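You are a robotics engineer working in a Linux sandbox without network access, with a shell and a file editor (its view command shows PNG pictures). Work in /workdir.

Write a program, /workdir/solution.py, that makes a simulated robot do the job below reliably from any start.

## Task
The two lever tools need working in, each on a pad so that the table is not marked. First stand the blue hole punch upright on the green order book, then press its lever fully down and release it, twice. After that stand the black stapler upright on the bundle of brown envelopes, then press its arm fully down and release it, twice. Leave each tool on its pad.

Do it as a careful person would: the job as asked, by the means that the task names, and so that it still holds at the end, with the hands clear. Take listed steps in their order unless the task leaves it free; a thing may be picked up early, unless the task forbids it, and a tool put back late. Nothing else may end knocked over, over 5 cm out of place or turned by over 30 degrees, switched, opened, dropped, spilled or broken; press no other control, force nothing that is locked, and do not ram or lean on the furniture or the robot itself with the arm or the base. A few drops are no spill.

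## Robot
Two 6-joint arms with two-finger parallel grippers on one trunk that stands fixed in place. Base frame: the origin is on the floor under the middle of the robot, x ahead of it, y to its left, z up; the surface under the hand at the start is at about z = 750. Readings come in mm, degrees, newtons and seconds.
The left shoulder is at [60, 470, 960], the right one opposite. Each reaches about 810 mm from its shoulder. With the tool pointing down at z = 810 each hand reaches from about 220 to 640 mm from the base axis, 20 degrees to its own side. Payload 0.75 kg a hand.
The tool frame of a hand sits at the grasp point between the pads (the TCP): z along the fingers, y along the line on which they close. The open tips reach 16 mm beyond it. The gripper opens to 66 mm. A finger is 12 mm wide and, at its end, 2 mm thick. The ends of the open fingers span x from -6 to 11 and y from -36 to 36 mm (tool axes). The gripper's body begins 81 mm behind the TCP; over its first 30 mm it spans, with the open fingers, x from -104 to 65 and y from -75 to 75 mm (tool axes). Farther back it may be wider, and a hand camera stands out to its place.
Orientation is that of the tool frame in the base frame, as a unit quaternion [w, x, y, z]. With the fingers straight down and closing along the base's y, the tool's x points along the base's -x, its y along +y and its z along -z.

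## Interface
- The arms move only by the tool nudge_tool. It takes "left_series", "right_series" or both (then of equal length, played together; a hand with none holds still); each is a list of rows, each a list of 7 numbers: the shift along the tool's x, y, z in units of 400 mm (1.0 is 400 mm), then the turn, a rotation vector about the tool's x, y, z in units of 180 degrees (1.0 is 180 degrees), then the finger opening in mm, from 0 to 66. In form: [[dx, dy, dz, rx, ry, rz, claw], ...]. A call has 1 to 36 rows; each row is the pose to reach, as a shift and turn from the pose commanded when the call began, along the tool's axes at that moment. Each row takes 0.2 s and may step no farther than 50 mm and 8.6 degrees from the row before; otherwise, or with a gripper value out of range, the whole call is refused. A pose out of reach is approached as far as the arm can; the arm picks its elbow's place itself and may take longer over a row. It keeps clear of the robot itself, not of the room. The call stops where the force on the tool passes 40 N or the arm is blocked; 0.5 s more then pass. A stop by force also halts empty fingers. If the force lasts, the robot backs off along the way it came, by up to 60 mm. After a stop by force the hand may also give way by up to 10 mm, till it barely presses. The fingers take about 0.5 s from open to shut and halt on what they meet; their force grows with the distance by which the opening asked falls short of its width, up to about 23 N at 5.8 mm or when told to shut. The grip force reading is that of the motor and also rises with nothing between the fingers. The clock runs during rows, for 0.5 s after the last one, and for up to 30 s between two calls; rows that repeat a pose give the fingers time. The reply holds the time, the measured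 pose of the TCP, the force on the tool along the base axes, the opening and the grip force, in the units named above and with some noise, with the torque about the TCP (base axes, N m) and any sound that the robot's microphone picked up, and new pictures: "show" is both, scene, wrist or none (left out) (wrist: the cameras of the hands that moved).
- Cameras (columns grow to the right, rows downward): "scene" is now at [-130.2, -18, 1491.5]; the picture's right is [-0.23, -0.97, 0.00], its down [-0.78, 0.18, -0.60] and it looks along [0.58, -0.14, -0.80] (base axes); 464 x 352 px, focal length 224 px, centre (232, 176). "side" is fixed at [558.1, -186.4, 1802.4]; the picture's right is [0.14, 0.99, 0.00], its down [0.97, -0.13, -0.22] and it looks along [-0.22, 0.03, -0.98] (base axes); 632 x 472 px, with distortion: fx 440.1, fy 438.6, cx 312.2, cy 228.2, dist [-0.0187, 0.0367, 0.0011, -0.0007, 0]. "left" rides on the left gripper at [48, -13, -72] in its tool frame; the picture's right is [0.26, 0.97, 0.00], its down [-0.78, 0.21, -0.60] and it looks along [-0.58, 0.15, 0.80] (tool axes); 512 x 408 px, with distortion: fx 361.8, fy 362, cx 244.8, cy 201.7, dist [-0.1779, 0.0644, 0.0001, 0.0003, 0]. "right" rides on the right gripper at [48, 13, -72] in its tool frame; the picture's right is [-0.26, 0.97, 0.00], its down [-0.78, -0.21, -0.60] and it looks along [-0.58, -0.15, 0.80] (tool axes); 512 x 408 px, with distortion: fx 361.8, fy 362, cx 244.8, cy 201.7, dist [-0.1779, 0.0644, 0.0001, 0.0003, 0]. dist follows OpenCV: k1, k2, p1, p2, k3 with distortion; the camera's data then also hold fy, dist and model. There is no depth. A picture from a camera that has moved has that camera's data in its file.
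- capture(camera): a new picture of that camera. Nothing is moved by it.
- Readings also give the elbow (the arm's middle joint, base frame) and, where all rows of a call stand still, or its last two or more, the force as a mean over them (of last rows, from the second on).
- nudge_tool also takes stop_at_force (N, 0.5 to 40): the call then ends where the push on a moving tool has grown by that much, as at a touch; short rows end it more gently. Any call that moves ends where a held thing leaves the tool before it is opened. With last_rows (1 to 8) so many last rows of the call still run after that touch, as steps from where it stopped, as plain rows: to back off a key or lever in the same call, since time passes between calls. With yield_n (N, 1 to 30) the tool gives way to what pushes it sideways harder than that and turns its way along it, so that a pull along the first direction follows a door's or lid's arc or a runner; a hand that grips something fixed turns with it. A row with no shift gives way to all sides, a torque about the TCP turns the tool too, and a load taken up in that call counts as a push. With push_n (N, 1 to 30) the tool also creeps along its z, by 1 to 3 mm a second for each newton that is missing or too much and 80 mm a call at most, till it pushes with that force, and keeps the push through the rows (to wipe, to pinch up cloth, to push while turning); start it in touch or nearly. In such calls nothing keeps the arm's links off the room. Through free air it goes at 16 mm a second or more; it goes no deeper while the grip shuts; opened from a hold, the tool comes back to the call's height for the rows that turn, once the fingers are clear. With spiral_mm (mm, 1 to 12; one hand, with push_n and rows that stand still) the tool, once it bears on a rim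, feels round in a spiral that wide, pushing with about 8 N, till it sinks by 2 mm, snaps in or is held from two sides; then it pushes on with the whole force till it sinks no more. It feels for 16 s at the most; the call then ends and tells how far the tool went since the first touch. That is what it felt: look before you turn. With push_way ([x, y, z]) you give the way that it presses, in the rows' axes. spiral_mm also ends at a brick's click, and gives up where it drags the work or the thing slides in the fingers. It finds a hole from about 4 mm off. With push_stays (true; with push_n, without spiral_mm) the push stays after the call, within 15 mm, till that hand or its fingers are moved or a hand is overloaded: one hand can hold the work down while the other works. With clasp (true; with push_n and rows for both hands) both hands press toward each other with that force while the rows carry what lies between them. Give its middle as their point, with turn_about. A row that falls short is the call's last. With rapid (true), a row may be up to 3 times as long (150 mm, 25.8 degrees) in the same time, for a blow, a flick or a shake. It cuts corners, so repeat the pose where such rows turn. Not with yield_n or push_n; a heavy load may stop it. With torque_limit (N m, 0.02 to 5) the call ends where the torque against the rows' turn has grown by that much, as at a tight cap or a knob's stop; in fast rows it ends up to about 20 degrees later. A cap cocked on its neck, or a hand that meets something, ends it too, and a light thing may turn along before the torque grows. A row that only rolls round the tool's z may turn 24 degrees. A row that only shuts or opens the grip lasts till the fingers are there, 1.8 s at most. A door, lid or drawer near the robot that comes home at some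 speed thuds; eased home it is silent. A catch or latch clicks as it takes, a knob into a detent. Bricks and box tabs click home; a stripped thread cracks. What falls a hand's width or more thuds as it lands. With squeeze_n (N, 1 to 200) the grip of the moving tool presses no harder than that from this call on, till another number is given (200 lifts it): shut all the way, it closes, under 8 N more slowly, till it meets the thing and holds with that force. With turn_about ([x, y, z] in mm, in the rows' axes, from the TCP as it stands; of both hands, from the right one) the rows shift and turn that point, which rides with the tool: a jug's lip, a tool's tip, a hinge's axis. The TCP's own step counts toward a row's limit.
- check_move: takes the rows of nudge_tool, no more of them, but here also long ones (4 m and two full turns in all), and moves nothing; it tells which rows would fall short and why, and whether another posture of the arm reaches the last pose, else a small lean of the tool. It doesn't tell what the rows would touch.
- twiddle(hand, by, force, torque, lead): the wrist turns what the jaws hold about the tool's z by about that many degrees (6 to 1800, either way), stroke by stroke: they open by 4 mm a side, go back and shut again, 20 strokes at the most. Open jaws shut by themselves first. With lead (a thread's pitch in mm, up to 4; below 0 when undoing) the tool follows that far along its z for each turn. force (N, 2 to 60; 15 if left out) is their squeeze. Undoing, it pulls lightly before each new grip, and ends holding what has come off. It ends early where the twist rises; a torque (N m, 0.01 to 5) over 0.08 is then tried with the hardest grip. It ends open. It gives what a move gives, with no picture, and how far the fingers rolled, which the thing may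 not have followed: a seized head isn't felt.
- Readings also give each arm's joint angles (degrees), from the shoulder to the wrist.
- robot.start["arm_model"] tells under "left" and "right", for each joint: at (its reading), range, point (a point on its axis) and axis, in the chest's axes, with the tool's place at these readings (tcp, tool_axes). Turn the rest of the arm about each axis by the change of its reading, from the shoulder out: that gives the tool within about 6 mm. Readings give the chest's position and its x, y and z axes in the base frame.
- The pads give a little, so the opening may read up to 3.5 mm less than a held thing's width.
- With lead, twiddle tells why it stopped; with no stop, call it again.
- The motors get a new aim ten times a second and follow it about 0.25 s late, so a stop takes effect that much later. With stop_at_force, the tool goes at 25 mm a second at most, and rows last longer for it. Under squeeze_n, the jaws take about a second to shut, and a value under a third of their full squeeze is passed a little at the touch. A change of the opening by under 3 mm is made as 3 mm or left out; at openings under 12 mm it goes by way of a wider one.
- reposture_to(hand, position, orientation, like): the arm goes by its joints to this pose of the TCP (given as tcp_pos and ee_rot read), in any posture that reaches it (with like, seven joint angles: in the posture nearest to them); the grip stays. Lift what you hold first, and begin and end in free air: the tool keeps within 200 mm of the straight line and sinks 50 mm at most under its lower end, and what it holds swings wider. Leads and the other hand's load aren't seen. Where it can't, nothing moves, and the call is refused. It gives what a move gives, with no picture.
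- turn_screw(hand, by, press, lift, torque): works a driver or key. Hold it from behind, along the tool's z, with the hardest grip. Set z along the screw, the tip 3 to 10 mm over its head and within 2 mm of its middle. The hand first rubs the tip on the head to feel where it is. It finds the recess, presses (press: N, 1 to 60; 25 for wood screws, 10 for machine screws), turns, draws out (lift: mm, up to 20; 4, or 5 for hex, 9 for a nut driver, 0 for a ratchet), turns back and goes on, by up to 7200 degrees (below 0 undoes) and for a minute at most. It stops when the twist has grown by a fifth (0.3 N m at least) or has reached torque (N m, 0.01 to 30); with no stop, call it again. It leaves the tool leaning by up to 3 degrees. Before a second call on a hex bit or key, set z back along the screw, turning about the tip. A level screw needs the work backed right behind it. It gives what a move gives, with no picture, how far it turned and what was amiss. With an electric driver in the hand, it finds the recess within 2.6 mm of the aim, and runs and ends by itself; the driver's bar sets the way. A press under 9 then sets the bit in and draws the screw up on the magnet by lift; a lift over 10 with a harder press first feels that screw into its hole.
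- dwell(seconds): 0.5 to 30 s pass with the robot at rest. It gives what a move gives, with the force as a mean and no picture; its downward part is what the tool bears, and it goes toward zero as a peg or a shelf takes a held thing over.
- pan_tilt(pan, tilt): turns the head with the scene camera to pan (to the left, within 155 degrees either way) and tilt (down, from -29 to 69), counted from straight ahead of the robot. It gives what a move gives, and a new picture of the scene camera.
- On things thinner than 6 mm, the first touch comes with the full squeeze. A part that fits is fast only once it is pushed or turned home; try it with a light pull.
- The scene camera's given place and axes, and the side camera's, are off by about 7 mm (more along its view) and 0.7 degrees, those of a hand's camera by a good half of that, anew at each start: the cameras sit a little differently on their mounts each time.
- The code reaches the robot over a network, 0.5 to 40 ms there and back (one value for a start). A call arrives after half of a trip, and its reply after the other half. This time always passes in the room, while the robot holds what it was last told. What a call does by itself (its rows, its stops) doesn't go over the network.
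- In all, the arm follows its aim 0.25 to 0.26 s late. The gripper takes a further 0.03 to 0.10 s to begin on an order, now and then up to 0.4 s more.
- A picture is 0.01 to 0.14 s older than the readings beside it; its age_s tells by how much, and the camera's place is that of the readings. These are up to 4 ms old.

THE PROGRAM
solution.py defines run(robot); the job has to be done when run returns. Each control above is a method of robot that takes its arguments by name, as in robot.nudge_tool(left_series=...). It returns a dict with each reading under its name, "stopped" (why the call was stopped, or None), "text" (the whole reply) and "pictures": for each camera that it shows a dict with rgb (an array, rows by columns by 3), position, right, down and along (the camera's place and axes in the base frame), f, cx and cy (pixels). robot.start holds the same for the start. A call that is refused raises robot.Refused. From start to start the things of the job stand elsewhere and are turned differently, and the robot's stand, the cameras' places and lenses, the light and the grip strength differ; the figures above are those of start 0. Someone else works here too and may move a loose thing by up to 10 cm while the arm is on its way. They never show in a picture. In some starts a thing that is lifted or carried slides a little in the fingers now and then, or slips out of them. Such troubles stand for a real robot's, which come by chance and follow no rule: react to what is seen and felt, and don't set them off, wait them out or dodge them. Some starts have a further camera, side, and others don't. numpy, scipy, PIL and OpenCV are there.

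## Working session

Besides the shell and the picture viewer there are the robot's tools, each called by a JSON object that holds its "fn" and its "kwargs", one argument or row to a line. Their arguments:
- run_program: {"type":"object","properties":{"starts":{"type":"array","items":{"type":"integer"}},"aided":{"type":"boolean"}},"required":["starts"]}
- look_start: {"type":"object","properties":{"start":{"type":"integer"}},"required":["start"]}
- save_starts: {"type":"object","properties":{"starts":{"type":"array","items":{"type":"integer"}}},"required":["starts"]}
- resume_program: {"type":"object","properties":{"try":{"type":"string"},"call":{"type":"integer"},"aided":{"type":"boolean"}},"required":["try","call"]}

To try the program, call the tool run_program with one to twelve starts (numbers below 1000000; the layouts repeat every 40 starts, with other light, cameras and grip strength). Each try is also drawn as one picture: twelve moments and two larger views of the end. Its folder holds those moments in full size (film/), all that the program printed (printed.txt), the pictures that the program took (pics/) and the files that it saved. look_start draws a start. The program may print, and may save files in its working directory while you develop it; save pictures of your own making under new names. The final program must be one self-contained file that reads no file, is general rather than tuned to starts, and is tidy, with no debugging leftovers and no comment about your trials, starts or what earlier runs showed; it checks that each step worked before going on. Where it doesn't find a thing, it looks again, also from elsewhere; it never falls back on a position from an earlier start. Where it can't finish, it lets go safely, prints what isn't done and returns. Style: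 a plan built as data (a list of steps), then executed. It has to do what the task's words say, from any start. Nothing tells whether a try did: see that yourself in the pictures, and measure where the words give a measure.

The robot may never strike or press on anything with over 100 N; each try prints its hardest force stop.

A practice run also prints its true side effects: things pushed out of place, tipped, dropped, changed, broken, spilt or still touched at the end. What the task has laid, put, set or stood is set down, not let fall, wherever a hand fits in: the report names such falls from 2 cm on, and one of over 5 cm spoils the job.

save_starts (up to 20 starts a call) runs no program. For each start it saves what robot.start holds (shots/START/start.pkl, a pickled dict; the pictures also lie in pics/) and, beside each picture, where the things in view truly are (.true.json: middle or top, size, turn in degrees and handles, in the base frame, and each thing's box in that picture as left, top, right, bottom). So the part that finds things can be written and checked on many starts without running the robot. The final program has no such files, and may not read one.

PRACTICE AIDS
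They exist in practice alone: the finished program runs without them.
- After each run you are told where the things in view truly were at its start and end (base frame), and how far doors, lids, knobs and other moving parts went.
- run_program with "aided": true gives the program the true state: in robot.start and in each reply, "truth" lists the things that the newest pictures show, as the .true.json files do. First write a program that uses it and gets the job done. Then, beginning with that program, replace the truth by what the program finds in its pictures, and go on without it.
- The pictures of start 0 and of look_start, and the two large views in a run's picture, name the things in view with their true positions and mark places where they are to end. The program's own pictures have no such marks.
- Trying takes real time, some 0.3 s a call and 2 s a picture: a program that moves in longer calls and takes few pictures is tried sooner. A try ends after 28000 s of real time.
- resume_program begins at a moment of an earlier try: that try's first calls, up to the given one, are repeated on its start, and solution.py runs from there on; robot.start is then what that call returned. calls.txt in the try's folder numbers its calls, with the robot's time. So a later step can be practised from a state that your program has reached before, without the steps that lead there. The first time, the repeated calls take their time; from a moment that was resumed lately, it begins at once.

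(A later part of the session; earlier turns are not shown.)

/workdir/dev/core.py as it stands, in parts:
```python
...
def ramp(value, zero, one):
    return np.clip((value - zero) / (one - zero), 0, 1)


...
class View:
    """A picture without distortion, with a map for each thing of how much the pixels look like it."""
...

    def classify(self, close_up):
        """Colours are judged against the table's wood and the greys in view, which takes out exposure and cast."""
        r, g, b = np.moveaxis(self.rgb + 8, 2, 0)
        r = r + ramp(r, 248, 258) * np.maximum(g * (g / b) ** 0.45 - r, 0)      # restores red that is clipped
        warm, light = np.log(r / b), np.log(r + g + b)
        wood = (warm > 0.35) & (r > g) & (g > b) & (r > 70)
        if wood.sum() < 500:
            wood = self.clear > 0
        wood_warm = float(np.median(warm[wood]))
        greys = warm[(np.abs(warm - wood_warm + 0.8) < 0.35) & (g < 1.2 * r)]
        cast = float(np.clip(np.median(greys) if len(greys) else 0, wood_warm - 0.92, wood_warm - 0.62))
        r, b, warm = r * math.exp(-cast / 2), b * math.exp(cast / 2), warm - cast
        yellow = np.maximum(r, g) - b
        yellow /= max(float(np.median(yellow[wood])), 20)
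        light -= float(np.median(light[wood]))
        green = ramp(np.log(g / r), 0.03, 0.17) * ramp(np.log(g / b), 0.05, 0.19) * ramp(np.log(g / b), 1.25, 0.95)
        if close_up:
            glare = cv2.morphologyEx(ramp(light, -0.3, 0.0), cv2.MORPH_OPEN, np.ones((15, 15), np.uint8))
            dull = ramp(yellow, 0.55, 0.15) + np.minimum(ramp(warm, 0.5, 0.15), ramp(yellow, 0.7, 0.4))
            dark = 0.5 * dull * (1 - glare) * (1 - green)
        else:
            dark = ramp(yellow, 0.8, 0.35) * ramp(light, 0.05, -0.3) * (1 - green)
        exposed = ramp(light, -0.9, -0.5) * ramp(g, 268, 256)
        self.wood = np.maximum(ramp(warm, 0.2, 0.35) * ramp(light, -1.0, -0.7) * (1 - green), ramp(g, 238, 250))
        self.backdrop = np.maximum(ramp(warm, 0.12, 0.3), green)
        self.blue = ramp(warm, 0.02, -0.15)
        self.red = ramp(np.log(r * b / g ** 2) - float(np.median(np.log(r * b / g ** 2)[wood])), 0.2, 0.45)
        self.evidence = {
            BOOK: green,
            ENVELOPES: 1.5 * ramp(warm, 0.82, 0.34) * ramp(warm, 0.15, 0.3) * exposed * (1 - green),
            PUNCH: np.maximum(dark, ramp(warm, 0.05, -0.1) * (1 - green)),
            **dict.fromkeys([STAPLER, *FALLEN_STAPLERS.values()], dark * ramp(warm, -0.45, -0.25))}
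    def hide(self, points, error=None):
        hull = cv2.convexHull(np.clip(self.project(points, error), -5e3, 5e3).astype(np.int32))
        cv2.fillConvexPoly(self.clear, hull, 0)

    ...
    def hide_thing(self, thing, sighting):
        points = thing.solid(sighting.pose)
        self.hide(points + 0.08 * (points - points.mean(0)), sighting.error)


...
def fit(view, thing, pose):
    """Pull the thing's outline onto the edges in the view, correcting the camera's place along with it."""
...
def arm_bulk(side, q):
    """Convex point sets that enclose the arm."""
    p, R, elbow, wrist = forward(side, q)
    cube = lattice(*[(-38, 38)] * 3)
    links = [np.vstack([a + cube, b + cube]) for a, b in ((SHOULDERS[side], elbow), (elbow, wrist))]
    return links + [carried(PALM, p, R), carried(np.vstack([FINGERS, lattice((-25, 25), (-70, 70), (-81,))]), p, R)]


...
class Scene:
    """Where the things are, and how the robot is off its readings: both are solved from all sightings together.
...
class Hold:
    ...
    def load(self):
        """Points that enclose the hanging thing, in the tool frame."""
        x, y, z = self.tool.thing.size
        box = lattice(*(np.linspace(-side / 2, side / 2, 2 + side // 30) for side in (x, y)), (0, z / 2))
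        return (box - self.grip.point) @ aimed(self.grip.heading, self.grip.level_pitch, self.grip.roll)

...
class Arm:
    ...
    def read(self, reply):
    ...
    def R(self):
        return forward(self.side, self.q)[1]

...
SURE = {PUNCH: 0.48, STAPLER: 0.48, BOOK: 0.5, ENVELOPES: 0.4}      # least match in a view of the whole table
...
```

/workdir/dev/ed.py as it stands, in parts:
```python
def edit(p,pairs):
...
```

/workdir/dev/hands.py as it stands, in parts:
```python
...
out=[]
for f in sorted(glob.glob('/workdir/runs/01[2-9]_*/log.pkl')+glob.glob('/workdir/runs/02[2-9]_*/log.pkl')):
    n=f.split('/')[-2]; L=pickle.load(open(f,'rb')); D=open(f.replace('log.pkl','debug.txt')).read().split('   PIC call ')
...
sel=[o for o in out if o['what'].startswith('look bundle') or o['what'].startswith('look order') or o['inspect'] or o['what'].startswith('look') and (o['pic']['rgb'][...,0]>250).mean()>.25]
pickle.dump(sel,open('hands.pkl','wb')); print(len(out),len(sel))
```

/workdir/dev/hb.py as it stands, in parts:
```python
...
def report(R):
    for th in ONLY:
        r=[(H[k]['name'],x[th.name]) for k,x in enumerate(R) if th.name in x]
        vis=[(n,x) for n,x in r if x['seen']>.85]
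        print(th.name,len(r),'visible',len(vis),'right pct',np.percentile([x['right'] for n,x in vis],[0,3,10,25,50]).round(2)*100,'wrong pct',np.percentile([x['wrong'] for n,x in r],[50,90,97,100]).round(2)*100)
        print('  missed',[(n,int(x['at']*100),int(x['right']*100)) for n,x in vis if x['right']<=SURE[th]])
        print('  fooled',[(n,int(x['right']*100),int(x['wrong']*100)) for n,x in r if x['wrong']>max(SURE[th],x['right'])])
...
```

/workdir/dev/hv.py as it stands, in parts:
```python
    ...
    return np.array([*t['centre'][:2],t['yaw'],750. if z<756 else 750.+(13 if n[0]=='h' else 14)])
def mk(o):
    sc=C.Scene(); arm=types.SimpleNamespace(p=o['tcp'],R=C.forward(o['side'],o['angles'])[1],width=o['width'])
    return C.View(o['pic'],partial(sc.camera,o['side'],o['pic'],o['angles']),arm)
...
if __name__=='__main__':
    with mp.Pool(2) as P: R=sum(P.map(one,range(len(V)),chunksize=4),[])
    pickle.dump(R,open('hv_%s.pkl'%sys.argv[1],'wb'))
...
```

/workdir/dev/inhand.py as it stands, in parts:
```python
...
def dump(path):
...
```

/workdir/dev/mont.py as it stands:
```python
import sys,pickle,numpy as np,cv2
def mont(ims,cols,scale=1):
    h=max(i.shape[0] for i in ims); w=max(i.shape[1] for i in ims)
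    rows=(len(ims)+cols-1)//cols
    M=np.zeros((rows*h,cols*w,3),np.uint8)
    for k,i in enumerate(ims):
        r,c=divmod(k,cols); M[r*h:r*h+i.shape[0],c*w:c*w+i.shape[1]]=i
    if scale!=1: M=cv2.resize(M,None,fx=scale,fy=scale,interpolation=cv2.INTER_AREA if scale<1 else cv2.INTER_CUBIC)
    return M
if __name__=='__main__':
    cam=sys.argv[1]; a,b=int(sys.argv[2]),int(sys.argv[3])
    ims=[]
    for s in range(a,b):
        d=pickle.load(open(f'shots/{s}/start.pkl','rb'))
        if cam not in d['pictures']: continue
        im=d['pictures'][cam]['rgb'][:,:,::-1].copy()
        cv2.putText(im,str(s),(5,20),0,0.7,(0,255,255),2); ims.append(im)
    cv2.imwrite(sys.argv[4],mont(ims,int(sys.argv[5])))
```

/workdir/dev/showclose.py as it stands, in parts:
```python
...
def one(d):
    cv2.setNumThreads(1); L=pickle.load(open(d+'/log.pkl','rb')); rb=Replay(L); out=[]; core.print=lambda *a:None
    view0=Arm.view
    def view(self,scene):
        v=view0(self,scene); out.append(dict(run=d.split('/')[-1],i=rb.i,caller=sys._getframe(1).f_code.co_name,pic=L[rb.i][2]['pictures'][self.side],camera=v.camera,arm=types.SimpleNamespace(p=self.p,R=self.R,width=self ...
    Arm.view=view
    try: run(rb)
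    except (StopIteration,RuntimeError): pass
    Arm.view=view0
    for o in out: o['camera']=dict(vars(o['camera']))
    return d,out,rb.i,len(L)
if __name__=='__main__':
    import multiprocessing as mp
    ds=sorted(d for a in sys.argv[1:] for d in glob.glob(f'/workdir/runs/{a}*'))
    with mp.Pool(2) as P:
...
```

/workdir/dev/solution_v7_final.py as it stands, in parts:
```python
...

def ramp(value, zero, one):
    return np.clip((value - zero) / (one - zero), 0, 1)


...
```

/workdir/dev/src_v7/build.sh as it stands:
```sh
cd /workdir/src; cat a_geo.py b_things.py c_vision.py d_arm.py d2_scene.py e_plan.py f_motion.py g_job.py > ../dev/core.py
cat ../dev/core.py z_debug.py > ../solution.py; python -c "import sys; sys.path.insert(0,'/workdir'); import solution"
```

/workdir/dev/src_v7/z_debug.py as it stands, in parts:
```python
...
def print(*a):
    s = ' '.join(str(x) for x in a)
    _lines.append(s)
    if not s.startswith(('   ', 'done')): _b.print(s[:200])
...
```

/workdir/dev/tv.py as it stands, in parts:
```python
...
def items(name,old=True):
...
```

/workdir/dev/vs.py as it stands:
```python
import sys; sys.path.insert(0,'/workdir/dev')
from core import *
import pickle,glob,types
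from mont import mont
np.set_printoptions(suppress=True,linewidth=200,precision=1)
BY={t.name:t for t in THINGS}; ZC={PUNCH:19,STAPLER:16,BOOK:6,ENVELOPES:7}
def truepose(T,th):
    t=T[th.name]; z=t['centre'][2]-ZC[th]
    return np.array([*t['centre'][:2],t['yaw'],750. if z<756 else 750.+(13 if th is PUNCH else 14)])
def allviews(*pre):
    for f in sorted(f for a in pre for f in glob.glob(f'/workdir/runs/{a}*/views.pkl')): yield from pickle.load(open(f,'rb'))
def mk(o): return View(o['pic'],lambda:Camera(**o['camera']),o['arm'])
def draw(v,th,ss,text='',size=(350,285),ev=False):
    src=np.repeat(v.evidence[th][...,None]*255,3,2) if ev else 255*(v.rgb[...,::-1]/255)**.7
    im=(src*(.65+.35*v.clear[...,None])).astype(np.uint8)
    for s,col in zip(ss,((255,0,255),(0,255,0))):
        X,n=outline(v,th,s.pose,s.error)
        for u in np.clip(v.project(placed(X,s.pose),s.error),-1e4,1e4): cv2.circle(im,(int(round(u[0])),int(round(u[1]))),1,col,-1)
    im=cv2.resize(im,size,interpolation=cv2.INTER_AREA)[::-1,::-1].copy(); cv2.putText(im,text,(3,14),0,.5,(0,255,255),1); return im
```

```bash
cd /workdir/dev && sed -i "s#glob.glob('/workdir/runs/02\[2-9\]_\*/log.pkl')#glob.glob('/workdir/runs/02[2-9]_*/log.pkl')+glob.glob('/workdir/runs/03[5-8]_*/log.pkl')+glob.glob('/workdir/runs/04*/log.pkl')#" hands.py && ls ../runs/*/log.pkl | cut -d/ -f3 | cut -c1-3 | uniq -c | tr '\n' ' ' && cat > tint.py <<'E'
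import glob,numpy as np,cv2,pickle,os,collections
out=[]
for d in sorted(glob.glob('/workdir/runs/0*')):
    if int(os.path.basename(d)[:3])<12: continue
    st=int(d.split('start')[1])
    for cam in ('left','right','scene'):
        for f in sorted(glob.glob(d+'/pics/*_%s.png'%cam)):
            rgb=cv2.imread(f)[::3,::3,::-1].astype(np.float32)
            r,g,b=np.moveaxis(rgb+8,2,0)
            warm=np.log(r/b); tint=np.log(g/np.sqrt(r*b))
            wood=(warm>.35)&(r>g)&(g>b)&(r>70)&(r<250)
            wood2=(warm>.35)&(g>b)&(r>70)&(r<250)
            if wood.sum()<500: continue
            ww=np.median(warm[wood])
            grey=(np.abs(warm-ww+.8)<.35)&(g<1.4*r)&(g<245)&(g>30)
            out.append((st,cam,os.path.basename(d)[:3]+'/'+os.path.basename(f)[:3],ww,np.median(tint[wood]),np.median(tint[wood2]),np.median(tint[grey]) if grey.sum()>50 else np.nan,np.median(warm[grey]) if grey.sum()>50 else np.nan,np.median(np.log(g/r)[wood2])))
pickle.dump(out,open('tint.pkl','wb'))
E
python tint.py && python - <<'E'
import pickle,numpy as np,collections
np.set_printoptions(precision=2,suppress=True,linewidth=160)
o=pickle.load(open('/workdir/dev/tint.pkl','rb'))
G=collections.defaultdict(list)
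for x in o: G[x[0],x[1]].append(x[3:])
M={k:np.nanmedian(v,0) for k,v in G.items()}; S={k:np.nanstd(v,0) for k,v in G.items() if len(v)>4}
for cam in ('left','right','scene'):
    A=np.array([v for k,v in M.items() if k[1]==cam]); print(cam,len(A)); print(np.nanpercentile(A,[0,2,10,50,90,98,100],axis=0)); print(' within sd',np.nanmedian([v for k,v in S.items() if k[1]==cam],0))
for k,v in sorted(M.items(),key=lambda kv:-kv[1][2])[:10]: print(k,v,len(G[k]))
print(M[2095,'left'])
E
```

```text
      1 003       1 004       1 005      12 006       1 007      12 008       4 009       8 010       4 011      12 012      12 013       6 014      12 015      12 016      12 017      10 022      12 023      12 028       4 030       4 031      10 032       8 033       8 034      12 035       3 037      12 038       1 040 left 174
[[ 0.59  0.09  0.09 -0.02 -0.25 -0.39]
 [ 0.68  0.1   0.1  -0.01 -0.07 -0.37]
 [ 0.74  0.12  0.12 -0.    0.   -0.33]
 [ 0.85  0.14  0.14  0.01  0.1  -0.28]
 [ 0.97  0.17  0.17  0.03  0.19 -0.23]
 [ 1.05  0.19  0.19  0.04  0.24 -0.2 ]
 [ 1.17  0.21  0.22  0.09  0.44 -0.06]]
 within sd [0.08 0.02 0.02 0.   0.03 0.03]
right 174
[[ 0.6   0.06  0.06 -0.03 -0.1  -0.53]
 [ 0.67  0.11  0.11 -0.01 -0.02 -0.44]
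 [ 0.74  0.13  0.13 -0.    0.02 -0.3 ]
 [ 0.82  0.15  0.15  0.01  0.1  -0.25]
 [ 0.9   0.17  0.17  0.03  0.19 -0.21]
 [ 1.08  0.18  0.18  0.04  0.24 -0.18]
 [ 1.17  0.2   0.2   0.06  0.33 -0.13]]
 within sd [0.03 0.01 0.01 0.   0.02 0.01]
scene 174
[[ 0.66  0.08  0.08 -0.02 -0.18 -0.41]
 [ 0.75  0.11  0.11 -0.01 -0.08 -0.37]
 [ 0.8   0.13  0.13  0.   -0.03 -0.33]
 [ 0.88  0.15  0.15  0.02  0.05 -0.29]
 [ 0.96  0.17  0.17  0.03  0.12 -0.25]
 [ 1.01  0.19  0.19  0.04  0.15 -0.22]
 [ 1.08  0.19  0.19  0.05  0.34 -0.17]]
 within sd [0.01 0.   0.   0.   0.   0.01]
(2095, 'left') [ 0.59  0.21  0.22  0.09 -0.25 -0.06] 32
(100, 'left') [ 1.17  0.2   0.2   0.02  0.23 -0.38] 57
(1060, 'left') [ 0.93  0.2   0.2   0.05  0.13 -0.26] 8
(1115, 'right') [ 0.72  0.2   0.2   0.06  0.04 -0.16] 8
(2062, 'right') [ 0.9   0.19  0.19  0.04  0.19 -0.26] 8
(2021, 'scene') [ 0.92  0.19  0.19  0.04  0.08 -0.28] 7
(14, 'scene') [ 0.97  0.19  0.19  0.04  0.13 -0.3 ] 8
(1040, 'scene') [ 0.91  0.19  0.19  0.04  0.06 -0.29] 7
(93, 'right') [ 0.79  0.19  0.19  0.04  0.06 -0.21] 10
(2082, 'left') [ 0.94  0.19  0.19  0.03  0.12 -0.29] 12
[ 0.59  0.21  0.22  0.09 -0.25 -0.06]
```

```bash
cd /workdir/dev && cp core.py core_v7.py && python hands.py && python - <<'E'
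from ed import edit
edit('c_vision.py',[(('''    def classify(self, close_up):''','''        yellow = np.maximum(r, g) - b'''),
'''    def balanced(self):
        """The colours without the camera's cast, which shows in the greys and the table's wood; and where wood is."""
        r, g, b = np.moveaxis(self.rgb + 8, 2, 0)
        r = r + ramp(r, 248, 258) * np.maximum(g * (g / b) ** 0.45 - r, 0)      # restores red that is clipped
        for _ in range(2):
            warm, tint = np.log(r / b), np.log(g / np.sqrt(r * b))
            wood = (warm > 0.35) & (r > g) & (g > b) & (r > 70)
            if wood.sum() < 500:
                wood = self.clear > 0
            wood_warm = float(np.median(warm[wood]))
            grey = (np.abs(warm - wood_warm + 0.8) < 0.35) & (np.abs(tint) < 0.14)
            warm_cast, green_cast = (float(np.median(shade[grey])) if grey.any() else 0 for shade in (warm, tint))
            warm_cast = min(max(warm_cast, wood_warm - 0.92), wood_warm - 0.62)
            r, g, b = r * math.exp(-warm_cast / 2), g * math.exp(0.01 - green_cast), b * math.exp(warm_cast / 2)
        return r, g, b, wood

    def classify(self, close_up):
        """Colours are judged against the table's wood, which takes out the exposure."""
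        r, g, b, wood = self.balanced()
        warm, light, raw_green = np.log(r / b), np.log(r + g + b), self.rgb[..., 1]
'''),
("ramp(g, 268, 256)","ramp(raw_green, 260, 248)"),
("ramp(g, 238, 250))","ramp(raw_green, 230, 242))"),
])
E
cd .. && sh src/build.sh && cp dev/solution_v7_final.py solution.py && cd dev && sed -n '/def balanced/,/def hide(/p' ../src/c_vision.py && nproc && (time python hv.py core_v7; python hv.py core)
```

```text
2239 605
    def balanced(self):
        """The colours without the camera's cast, which shows in the greys and the table's wood; and where wood is."""
        r, g, b = np.moveaxis(self.rgb + 8, 2, 0)
        r = r + ramp(r, 248, 258) * np.maximum(g * (g / b) ** 0.45 - r, 0)      # restores red that is clipped
        for _ in range(2):
            warm, tint = np.log(r / b), np.log(g / np.sqrt(r * b))
            wood = (warm > 0.35) & (r > g) & (g > b) & (r > 70)
            if wood.sum() < 500:
                wood = self.clear > 0
            wood_warm = float(np.median(warm[wood]))
            grey = (np.abs(warm - wood_warm + 0.8) < 0.35) & (np.abs(tint) < 0.14)
            warm_cast, green_cast = (float(np.median(shade[grey])) if grey.any() else 0 for shade in (warm, tint))
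            warm_cast = min(max(warm_cast, wood_warm - 0.92), wood_warm - 0.62)
            r, g, b = r * math.exp(-warm_cast / 2), g * math.exp(0.01 - green_cast), b * math.exp(warm_cast / 2)
        return r, g, b, wood

    def classify(self, close_up):
        """Colours are judged against the table's wood, which takes out the exposure."""
        r, g, b, wood = self.balanced()
        warm, light, raw_green = np.log(r / b), np.log(r + g + b), self.rgb[..., 1]
        yellow = np.maximum(r, g) - b
        yellow /= max(float(np.median(yellow[wood])), 20)
        light -= float(np.median(light[wood]))
        green = ramp(np.log(g / r), 0.03, 0.17) * ramp(np.log(g / b), 0.05, 0.19) * ramp(np.log(g / b), 1.25, 0.95)
        if close_up:
            glare = cv2.morphologyEx(ramp(light, -0.3, 0.0), cv2.MORPH_OPEN, np.ones((15, 15), np.uint8))
            dull = ramp(yellow, 0.55, 0.15) + np.minimum(ramp(warm, 0.5, 0.15), ramp(yellow, 0.7, 0.4))
            dark = 0.5 * dull * (1 - glare) * (1 - green)
        else:
            dark = ramp(yellow, 0.8, 0.35) * ramp(light, 0.05, -0.3) * (1 - green)
        exposed = ramp(light, -0.9, -0.5) * ramp(raw_green, 260, 248)
        self.wood = np.maximum(ramp(warm, 0.2, 0.35) * ramp(light, -1.0, -0.7) * (1 - green), ramp(raw_green, 230, 242))
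        self.backdrop = np.maximum(ramp(warm, 0.12, 0.3), green)
        self.blue = ramp(warm, 0.02, -0.15)
        self.red = ramp(np.log(r * b / g ** 2) - float(np.median(np.log(r * b / g ** 2)[wood])), 0.2, 0.45)
        self.evidence = {
            BOOK: green,
            ENVELOPES: 1.5 * ramp(warm, 0.82, 0.34) * ramp(warm, 0.15, 0.3) * exposed * (1 - green),
            PUNCH: np.maximum(dark, ramp(warm, 0.05, -0.1) * (1 - green)),
            **dict.fromkeys([STAPLER, *FALLEN_STAPLERS.values()], dark * ramp(warm, -0.45, -0.25))}

    def hide(self, points, error=None):
2
bundle of envelopes 109 right [ 0. 40. 52. 66. 76.] wrong [29. 39. 46.] clipped 11 [50. 74. 79.]
     017_100/127:0 016_82/134:35 023_1082/118:37 016_81/114:39 017_94/148:42 035_1170/110:44
hole punch 143 right [43. 61. 67. 71. 75.] wrong [36. 45. 73.] clipped 51 [54. 71. 78.]
     014_19/70:42 023_1089/73:50 017_94/17:53 028_1087/67:59 028_1061/52:60 028_1087/28:61
order book 104 right [77. 80. 83. 90. 94.] wrong [47. 54. 65.] clipped 9 [80. 90. 93.]
     038_1217/7:77 028_1115/10:78 015_38/9:79 022_1016/9:80 035_1137/16:80 017_118/9:81
stapler 147 right [19. 34. 45. 55. 71.] wrong [17. 28. 51.] clipped 52 [19. 57. 70.]
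     016_84/198:18 038_1206/167:23 022_100/158:24 017_100/264:32 017_100/194:33 016_83/161:35
under bundle of envelopes 104 right [26. 34. 39. 48. 59.] wrong [13. 26. 53.] clipped 10 [36. 45. 52.]
     023_1109/165:25 028_1109/162:28 028_1083/162:33 016_83/161:34 023_1110/162:35 023_1099/184:37
under order book 109 right [57. 65. 69. 82. 91.] wrong [37. 67. 71.] clipped 17 [63. 81. 85.]
     015_29/51:56 028_1109/55:62 035_1184/52:63 038_1257/48:64 038_1219/50:65 017_104/223:65
bundle of envelopes 109 right [ 0. 20. 51. 65. 76.] wrong [29. 39. 44.] clipped 11 [15. 72. 78.]
     017_100/127:0 023_1113/126:0 023_1082/118:12 023_1110/117:14 016_82/134:35 017_94/148:37
hole punch 143 right [37. 55. 67. 71. 76.] wrong [36. 46. 72.] clipped 51 [51. 71. 78.]
     028_1061/52:36 014_19/70:42 023_1089/73:50 022_1061/55:51 017_94/17:53 028_1087/67:60
order book 104 right [76. 81. 85. 90. 93.] wrong [47. 54. 65.] clipped 9 [82. 90. 92.]
     038_1219/9:76 038_1217/7:78 015_38/9:80 035_1137/16:80 017_118/9:81 035_1140/10:81
stapler 147 right [14. 33. 43. 55. 71.] wrong [17. 28. 50.] clipped 52 [14. 56. 71.]
     016_84/198:13 038_1206/167:19 022_100/158:20 016_83/161:27 017_100/264:32 017_100/194:33
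under bundle of envelopes 104 right [25. 34. 39. 47. 59.] wrong [14. 26. 53.] clipped 10 [35. 45. 52.]
     023_1109/165:25 028_1109/162:26 016_83/161:29 028_1083/162:33 022_100/158:33 023_1110/162:35
under order book 109 right [59. 66. 68. 82. 91.] wrong [37. 64. 70.] clipped 17 [63. 81. 86.]
     015_29/51:58 035_1184/52:62 028_1109/55:62 022_1064/52:65 015_30/51:65 014_26/50:65
real	1m10.386s
user	2m6.146s
sys	0m8.978s
```

```bash
cd /workdir/dev && python - <<'E'
s=open('hands.py').read()
s=s.replace("pickle.dump(sel,","""for o in out:
    if o['name'].startswith('040_2095') and o['side']=='left' and 170<int(o['name'].split('/')[1])<212:
        o.update(what='look stapler',inspect=True)
        if not any(o is x for x in sel): sel.append(o)
pickle.dump(sel,""")
open('hands.py','w').write(s)
E
python hands.py && cat > cast.py <<'E'
import sys,pickle,math,numpy as np,cv2
from core import *
from hv import mk,V
np.set_printoptions(precision=2,suppress=True)
ims=[]
for name in sys.argv[2:]:
    o=next(o for o in V if o['name']==name); v=mk(o)
    r,g,b=np.moveaxis(v.rgb+8,2,0); r = r + ramp(r, 248, 258) * np.maximum(g * (g / b) ** 0.45 - r, 0)
    row=[(255*(v.rgb[...,::-1]/255)**.7).astype(np.uint8)]
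    for _ in range(2):
        warm, tint = np.log(r / b), np.log(g / np.sqrt(r * b))
        wood = (warm > 0.35) & (r > g) & (g > b) & (r > 70)
        wood_warm = float(np.median(warm[wood]))
        grey = (np.abs(warm - wood_warm + 0.8) < 0.35) & (np.abs(tint) < 0.14)
        wc, gc = (float(np.median(shade[grey])) if grey.any() else 0 for shade in (warm, tint))
        print(name,'wood',round(wood.mean(),2),round(wood_warm,2),'grey',round(grey.mean(),2),round(wc,2),round(gc,2))
        wc = min(max(wc, wood_warm - 0.92), wood_warm - 0.62)
        r, g, b = r * math.exp(-wc / 2), g * math.exp(0.01 - gc), b * math.exp(wc / 2)
        row.append((np.dstack([grey,grey*0,wood])*255).astype(np.uint8))
    ims+=row
from mont import mont
cv2.imwrite('/tmp/m.png',mont(ims,6,.55))
E
python cast.py core 023_1113/126 023_1082/118 023_1110/117 028_1061/52 040_2095/173 040_2095/183 038_1206/167 016_83/161
```

```text
2239 612
023_1113/126 wood 0.63 0.82 grey 0.34 0.13 -0.01
023_1113/126 wood 0.44 0.85 grey 0.57 0.2 0.04
023_1082/118 wood 0.65 0.84 grey 0.29 0.2 0.01
023_1082/118 wood 0.45 0.77 grey 0.43 0.08 0.03
023_1110/117 wood 0.7 0.82 grey 0.29 0.23 0.01
023_1110/117 wood 0.49 0.76 grey 0.45 0.09 0.03
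028_1061/52 wood 0.62 0.6 grey 0.08 -0.42 -0.07
028_1061/52 wood 0.85 0.86 grey 0.07 -0.12 0.01
040_2095/173 wood 0.32 0.62 grey 0.36 -0.25 0.09
040_2095/173 wood 0.59 0.72 grey 0.28 -0.02 0.01
040_2095/183 wood 0.24 0.51 grey 0.42 -0.17 0.1
040_2095/183 wood 0.46 0.56 grey 0.4 -0.01 0.01
038_1206/167 wood 0.57 0.9 grey 0.41 0.17 0.02
038_1206/167 wood 0.48 0.8 grey 0.46 0.05 0.01
016_83/161 wood 0.65 0.89 grey 0.37 0.22 0.01
016_83/161 wood 0.51 0.74 grey 0.43 0.03 0.02
```

View /tmp/m.png

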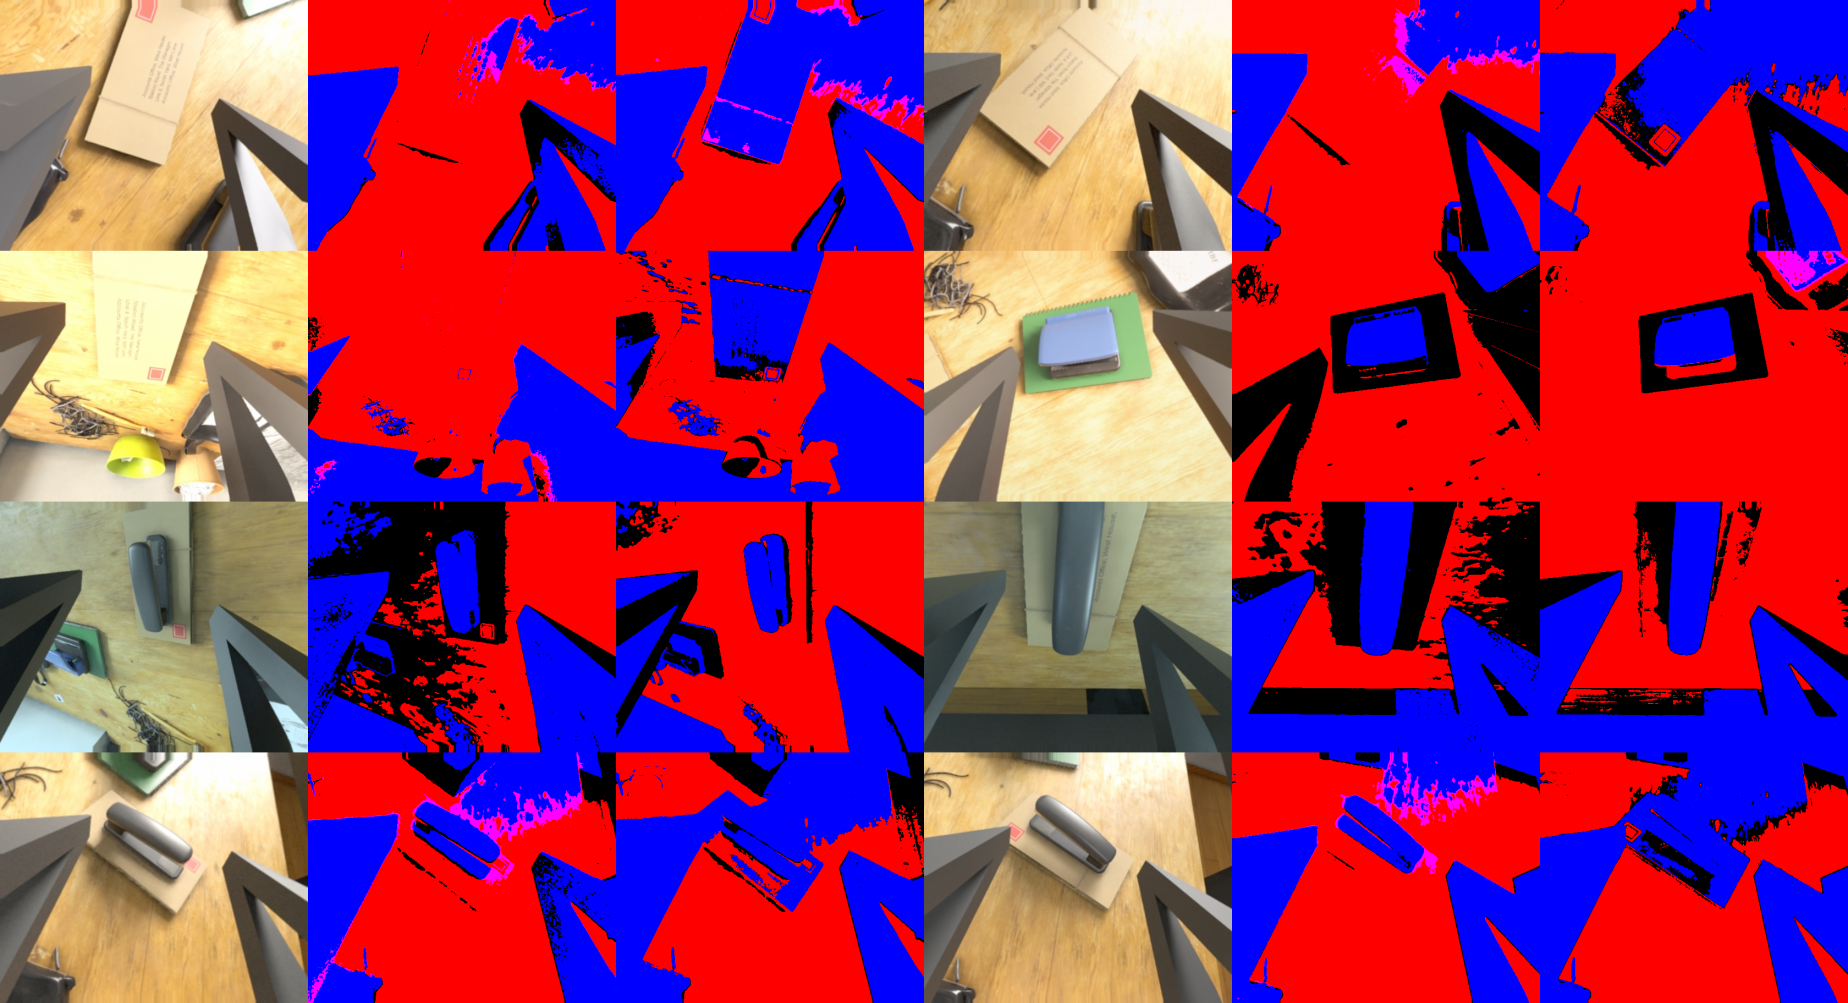

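```bash
cd /workdir/dev && python - <<'E'
from ed import edit
edit('c_vision.py',[(('''        for _ in range(2):
            warm, tint = np.log''','''    def classify(self, close_up):'''),
'''        warm, tint = np.log(r / b), np.log(g / np.sqrt(r * b))
        wood = (warm > 0.35) & (g < 1.08 * r) & (g > b) & (r > 70)
        if wood.sum() < 500:
            wood = self.clear > 0
        wood_warm, wood_tint = median(warm[wood]), median(tint[wood])
        grey = (np.abs(warm - wood_warm + 0.8) < 0.35) & (np.abs(tint - wood_tint + 0.135) < 0.12)
        too_warm = min(max(median(warm[grey]), wood_warm - 0.92), wood_warm - 0.62)
        too_green = median([median(tint[grey]) - 0.01, wood_tint - 0.145, 0])
        return r * math.exp(-too_warm / 2), g * math.exp(-too_green), b * math.exp(too_warm / 2), wood

'''),
("max(float(np.median(yellow[wood])), 20)","max(median(yellow[wood]), 20)"),
("light -= float(np.median(light[wood]))","light -= median(light[wood])"),
("float(np.median(np.log(r * b / g ** 2)[wood]))","median(np.log(r * b / g ** 2)[wood])"),
])
edit('a_geo.py',[('''def ramp(value, zero, one):''','''def median(values):
    return float(np.median(values)) if len(values) else 0.0


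def ramp(value, zero, one):''')])
s=open('hv.py').read()
s=s.replace("def mk(o):\n","import os\nCAST=np.exp(np.array(eval(os.environ.get('CAST','0,0,0')),float)); STEP=int(os.environ.get('STEP',1))\ndef mk(o):\n    o=dict(o,pic=dict(o['pic'],rgb=np.clip(o['pic']['rgb']*CAST,0,255).astype(np.uint8)))\n")
s=s.replace("range(len(V)),chunksize","[k for k in range(len(V)) if STEP==1 or (k%STEP==0 and (V[k]['pic']['rgb'][...,0]>250).mean()<.05 and '2095' not in V[k]['name'])],chunksize")
open('hv.py','w').write(s)
E
cd .. && sh src/build.sh && cp dev/solution_v7_final.py solution.py && cd dev && python hv.py core_v7 | grep -A1 "^stapler\|^under bund"; echo; python hv.py core; for c in "-.2,0,.1" ".15,0,-.15" ".1,0,.1" "-.1,0,-.1"; do echo "== $c"; for m in core_v7 core; do CAST=$c STEP=2 python hv.py $m | grep -v "^    " | sed 's/clipped.*//' | tr '\n' '|' | sed 's/bundle of envelopes/env/g; s/order book/book/g; s/hole punch/punch/g; s/\.//g; s/  */ /g'; echo; done; done
```

```text
stapler 154 right [19. 25. 40. 54. 70.] wrong [16. 27. 51.] clipped 52 [19. 57. 70.]
     016_84/198:18 040_2095/207:23 038_1206/167:23 040_2095/211:24 022_100/158:24 040_2095/180:25
under bundle of envelopes 111 right [12. 30. 39. 46. 58.] wrong [13. 26. 53.] clipped 10 [36. 45. 52.]
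     040_2095/207:11 040_2095/173:12 023_1109/165:25 028_1109/162:28 028_1083/162:33 016_83/161:34

bundle of envelopes 109 right [ 0. 40. 53. 66. 75.] wrong [29. 39. 47.] clipped 11 [50. 74. 79.]
     017_100/127:0 016_82/134:35 023_1082/118:37 016_81/114:39 017_94/148:42 035_1170/110:44
hole punch 143 right [42. 60. 67. 71. 76.] wrong [36. 45. 72.] clipped 51 [53. 71. 78.]
     014_19/70:42 023_1089/73:50 017_94/17:53 022_1061/55:58 028_1087/67:59 028_1087/28:61
order book 104 right [78. 81. 85. 90. 94.] wrong [47. 54. 65.] clipped 9 [80. 90. 93.]
     038_1217/7:78 022_1016/9:79 015_38/9:80 038_1219/9:80 017_118/9:80 035_1137/16:80
stapler 154 right [19. 34. 44. 54. 70.] wrong [17. 28. 51.] clipped 52 [19. 57. 70.]
     016_84/198:18 038_1206/167:24 022_100/158:25 017_100/264:32 017_100/194:33 016_83/161:34
under bundle of envelopes 111 right [26. 35. 40. 49. 59.] wrong [13. 26. 53.] clipped 10 [36. 45. 52.]
     023_1109/165:25 028_1109/162:27 028_1083/162:33 016_83/161:33 023_1110/162:36 023_1099/184:37
under order book 109 right [56. 65. 69. 83. 91.] wrong [37. 67. 72.] clipped 17 [63. 81. 86.]
     015_29/51:56 028_1109/55:62 035_1184/52:64 022_1064/52:65 014_26/50:65 015_30/51:65
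== -.2,0,.1
env 28 right [ 0 1 3 43 72] wrong [20 36 43] |punch 47 right [38 65 67 70 72] wrong [32 42 52] |book 31 right [69 72 78 86 92] wrong [47 54 59] |stapler 43 right [15 19 25 41 64] wrong [15 24 46] |under env 43 right [ 3 11 18 41 60] wrong [14 27 44] |under book 47 right [51 57 67 81 91] wrong [36 68 72] |
env 28 right [ 3 10 28 65 78] wrong [24 37 42] |punch 47 right [51 66 69 71 75] wrong [35 44 51] |book 31 right [79 81 83 89 94] wrong [48 56 59] |stapler 43 right [24 36 42 52 69] wrong [16 25 50] |under env 43 right [25 39 42 51 65] wrong [14 27 54] |under book 47 right [62 64 68 83 92] wrong [34 68 70] |
== .15,0,-.15
env 28 right [33 45 49 59 74] wrong [26 37 41] |punch 47 right [48 56 69 71 74] wrong [34 44 49] |book 31 right [79 80 81 89 94] wrong [48 55 59] |stapler 43 right [ 6 42 52 59 76] wrong [18 42 53] |under env 43 right [-0 30 37 44 61] wrong [12 21 31] |under book 47 right [63 64 68 83 92] wrong [32 68 72] |
env 28 right [33 45 49 59 74] wrong [26 37 41] |punch 47 right [24 57 69 71 75] wrong [35 42 49] |book 31 right [80 81 82 90 94] wrong [48 55 59] |stapler 43 right [ 6 41 51 58 76] wrong [18 27 51] |under env 43 right [-0 30 36 43 62] wrong [12 21 32] |under book 47 right [63 65 71 84 93] wrong [34 68 72] |
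== .1,0,.1
env 28 right [40 45 52 67 78] wrong [27 36 41] |punch 47 right [53 66 68 73 76] wrong [37 45 54] |book 31 right [76 79 83 89 94] wrong [49 58 61] |stapler 43 right [44 45 53 60 74] wrong [17 25 50] |under env 43 right [25 39 42 50 62] wrong [13 24 53] |under book 47 right [49 57 71 81 90] wrong [37 68 71] |
env 28 right [40 45 52 67 78] wrong [27 36 41] |punch 47 right [52 67 69 71 75] wrong [35 44 48] |book 31 right [79 81 82 90 94] wrong [48 56 60] |stapler 43 right [44 44 53 60 74] wrong [17 25 50] |under env 43 right [25 39 42 49 62] wrong [13 24 53] |under book 47 right [59 66 71 84 92] wrong [35 68 72] |
== -.1,0,-.1
env 28 right [39 43 51 62 78] wrong [27 37 42] |punch 47 right [27 44 61 65 69] wrong [32 44 70] |book 31 right [73 75 77 85 90] wrong [46 50 55] |stapler 43 right [23 28 38 48 57] wrong [13 22 42] |under env 43 right [25 39 40 49 61] wrong [13 26 53] |under book 47 right [51 66 72 81 91] wrong [39 68 71] |
env 28 right [39 43 51 62 78] wrong [27 37 42] |punch 47 right [54 67 69 72 75] wrong [36 44 50] |book 31 right [80 81 82 90 94] wrong [48 55 59] |stapler 43 right [43 44 52 59 74] wrong [17 25 50] |under env 43 right [26 39 40 50 63] wrong [13 26 53] |under book 47 right [63 65 70 83 91] wrong [33 68 70] |
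```

```bash
cd /workdir/dev && CAST="-.2,0,.1" STEP=2 python hv.py core | grep -A1 "^bundle\|^stapler"; CAST=".15,0,-.15" STEP=2 python hv.py core | grep -A1 "^under bundle\|^stapler\|^hole"; python - <<'E'
import pickle
print(len(pickle.load(open('heads.pkl','rb'))))
E
time python hb.py hb_new.pkl
```

```text
bundle of envelopes 28 right [ 3. 10. 28. 65. 78.] wrong [24. 37. 42.] clipped 0 [0. 0. 0.]
     028_1109/112:3 028_1107/154:11 035_1173/112:13 028_1084/109:34 016_81/114:39 017_89/129:54
--
stapler 43 right [24. 36. 42. 52. 69.] wrong [16. 25. 50.] clipped 0 [0. 0. 0.]
     035_1180/189:23 035_1199/155:34 017_96/171:38 017_101/167:40 017_93/191:40 017_103/165:45
hole punch 47 right [24. 57. 69. 71. 75.] wrong [35. 42. 49.] clipped 0 [0. 0. 0.]
     023_1097/64:23 023_1089/73:50 035_1195/53:66 017_103/54:68 017_105/100:68 015_36/52:69
--
stapler 43 right [ 6. 41. 51. 58. 76.] wrong [18. 27. 51.] clipped 0 [0. 0. 0.]
     023_1097/170:5 035_1199/155:39 017_96/171:45 035_1180/189:47 037_2079/221:51 035_1184/166:51
under bundle of envelopes 43 right [-0. 30. 36. 43. 62.] wrong [12. 21. 32.] clipped 0 [0. 0. 0.]
     023_1097/170:0 023_1109/165:28 035_1199/155:33 017_93/191:35 017_101/167:35 015_33/243:37
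261
Still running in the background as job /tmp/bash_jobs.1000/b9a2a0b7fdd2 (pid 14532).
```

```bash
cd /workdir/dev && tail -14 /tmp/bash_jobs.1000/b9a2a0b7fdd2/stdout | cut -c1-260; echo ---- earlier; python - <<'E' | cut -c1-260
import sys; sys.argv=['x','y']
import hb,pickle
hb.report(pickle.load(open('hb5.pkl','rb')))
E
```

```text
     023_1097/170:0 023_1109/165:28 035_1199/155:33 017_93/191:35 017_101/167:35 015_33/243:37
261
hole punch 261 visible 243 right pct [ 0. 50. 60. 67. 72.] wrong pct [49. 62. 67. 78.]
  missed [('s1069', 47, 47), ('s29', 43, 44), ('e1090', 0, 0), ('e1025', 70, 38), ('e98', 0, 0), ('e118', 68, 0), ('e85', 0, 9)]
  fooled [('e1090', 0, 75), ('e1028', 76, 77), ('e1025', 38, 73), ('e98', 0, 49), ('e118', 0, 74), ('e85', 9, 55)]
stapler 261 visible 253 right pct [ 0. 27. 62. 73. 79.] wrong pct [43. 58. 63. 82.]
  missed [('s1000', 42, 44), ('s1003', 39, 39), ('s1004', 44, 44), ('s1016', 7, 7), ('s1025', 10, 11), ('s1040', 5, 10), ('s1061', 0, 0), ('s1064', 10, 10), ('s1076', 38, 38), ('s11', 47, 47), ('s16', 6, 7), ('s37', 45, 45), ('e1090', 83, 0), ('e98', 81, 0)]
  fooled [('s1003', 39, 58), ('s1004', 44, 57), ('s1016', 7, 55), ('s1057', 59, 67), ('s1076', 38, 60), ('s11', 47, 55), ('s16', 7, 51), ('e1097', 0, 71), ('e1090', 0, 82), ('e98', 0, 78)]
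order book 261 visible 159 right pct [38. 72. 83. 86. 87.] wrong pct [40. 53. 58. 67.]
  missed [('e1090', 46, 46), ('e98', 48, 48), ('e85', 38, 38)]
  fooled []
bundle of envelopes 261 visible 149 right pct [35. 46. 52. 56. 60.] wrong pct [21. 34. 37. 48.]
  missed [('s2', 34, 35)]
  fooled []
---- earlier
Traceback (most recent call last):
  File "<stdin>", line 3, in <module>
  File "/workdir/dev/hb.py", line 27, in report
    print(th.name,len(r),'visible',len(vis),'right pct',np.percentile([x['right'] for n,x in vis],[0,3,10,25,50]).round(2)*100,'wrong pct',np.percentile([x['wrong'] for n,x in r],[50,90,97,100]).round(2)*100)
                                                        ~~~~~~~~~~~~~^^^^^^^^^^^^^^^^^^^^^^^^^^^^^^^^^^^^^^^^^^^^
    return _quantile_unchecked(
        a, q, axis, out, overwrite_input, method, keepdims, weights)
    return _ureduce(a,
                    func=_quantile_ureduce_func,
    ...<5 lines>...
                    overwrite_input=overwrite_input,
                    method=method)
    r = func(a, **kwargs)
    result = _quantile(arr,
                       quantiles=q,
    ...<2 lines>...
                       out=out,
                       weights=wgt)
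    slices_having_nans = np.isnan(arr[-1, ...])
                                  ~~~^^^^^^^^^
IndexError: index -1 is out of bounds for axis 0 with size 0
```

```bash
cd /workdir/dev && cat > hcmp.py <<'E'
import pickle,math,numpy as np,cv2,multiprocessing as mp,importlib
from functools import partial
H=pickle.load(open('heads.pkl','rb')); MS=[importlib.import_module(m) for m in ('core_v7','core')]
ZC={'hole punch':19,'stapler':16,'order book':6,'bundle of envelopes':7}
def tp(T,n):
    t=T[n]; z=t['centre'][2]-ZC[n]
    return np.array([*t['centre'][:2],t['yaw'],750. if z<756 else 750.+(13 if n[0]=='h' else 14)])
def one(k):
    cv2.setNumThreads(1); h=H[k]; out=[]
    for C in MS:
        v=C.View(h['pic'],partial(C.Scene().camera,'scene',h['pic']))
        for s in C.SIDES:
            for solid in C.arm_bulk(s,h['q'][s]): v.hide(solid)
        r=[]
        for th in C.THINGS:
            if th.name not in h['truth']: r.append(np.nan); continue
            a=C.fit(v,th,tp(h['truth'],th.name)); r.append(a.match)
            if a.match>C.SURE[th]: v.hide_thing(th,a)
        out.append(r)
    return out
if __name__=='__main__':
    with mp.Pool(2) as P: R=np.array(P.map(one,range(len(H)),chunksize=4))
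    d=R[:,1]-R[:,0]; np.set_printoptions(precision=3,suppress=True)
    print(np.nanpercentile(d,[0,2,50,98,100],axis=0))
    for k,h in enumerate(H):
        if h['name'] in ('s1016','s1025','s1040','s1061','s1064','s16') or np.nanmin(d[k])<-.06: print(h['name'],R[k,0],R[k,1])
    from mont import mont
    ims=[]
    for h in H:
        if h['name'] in ('s1016','s1025','s1040','s1061','s1064','s16'):
            im=cv2.resize(h['pic']['rgb'][...,::-1],None,fx=1.4,fy=1.4); cv2.putText(im,h['name']+str(h['truth']['stapler']['centre']),(4,16),0,.6,(0,0,255),2); ims.append(im)
    cv2.imwrite('/tmp/m.png',mont(ims,3))
E
time python hcmp.py
```

```text
[[-0.029 -0.03  -0.056 -0.021]
 [-0.008 -0.018 -0.026 -0.007]
 [ 0.    -0.    -0.    -0.   ]
 [ 0.014  0.004  0.017  0.002]
 [ 0.035  0.017  0.04   0.013]]
s1016 [0.79  0.081 0.902 0.569] [0.788 0.075 0.896 0.57 ]
s1025 [0.746 0.102 0.883 0.593] [0.747 0.105 0.883 0.594]
s1040 [ 0.698  0.057  0.9   -0.   ] [ 0.695  0.055  0.905 -0.   ]
s1061 [0.532 0.026 0.782 0.108] [0.534 0.025 0.783 0.112]
s1064 [0.843 0.11  0.692 0.606] [0.843 0.102 0.692 0.607]
s16 [0.836 0.081 0.935 0.582] [0.839 0.066 0.935 0.583]
real	1m3.041s
user	1m44.831s
sys	0m15.627s
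```

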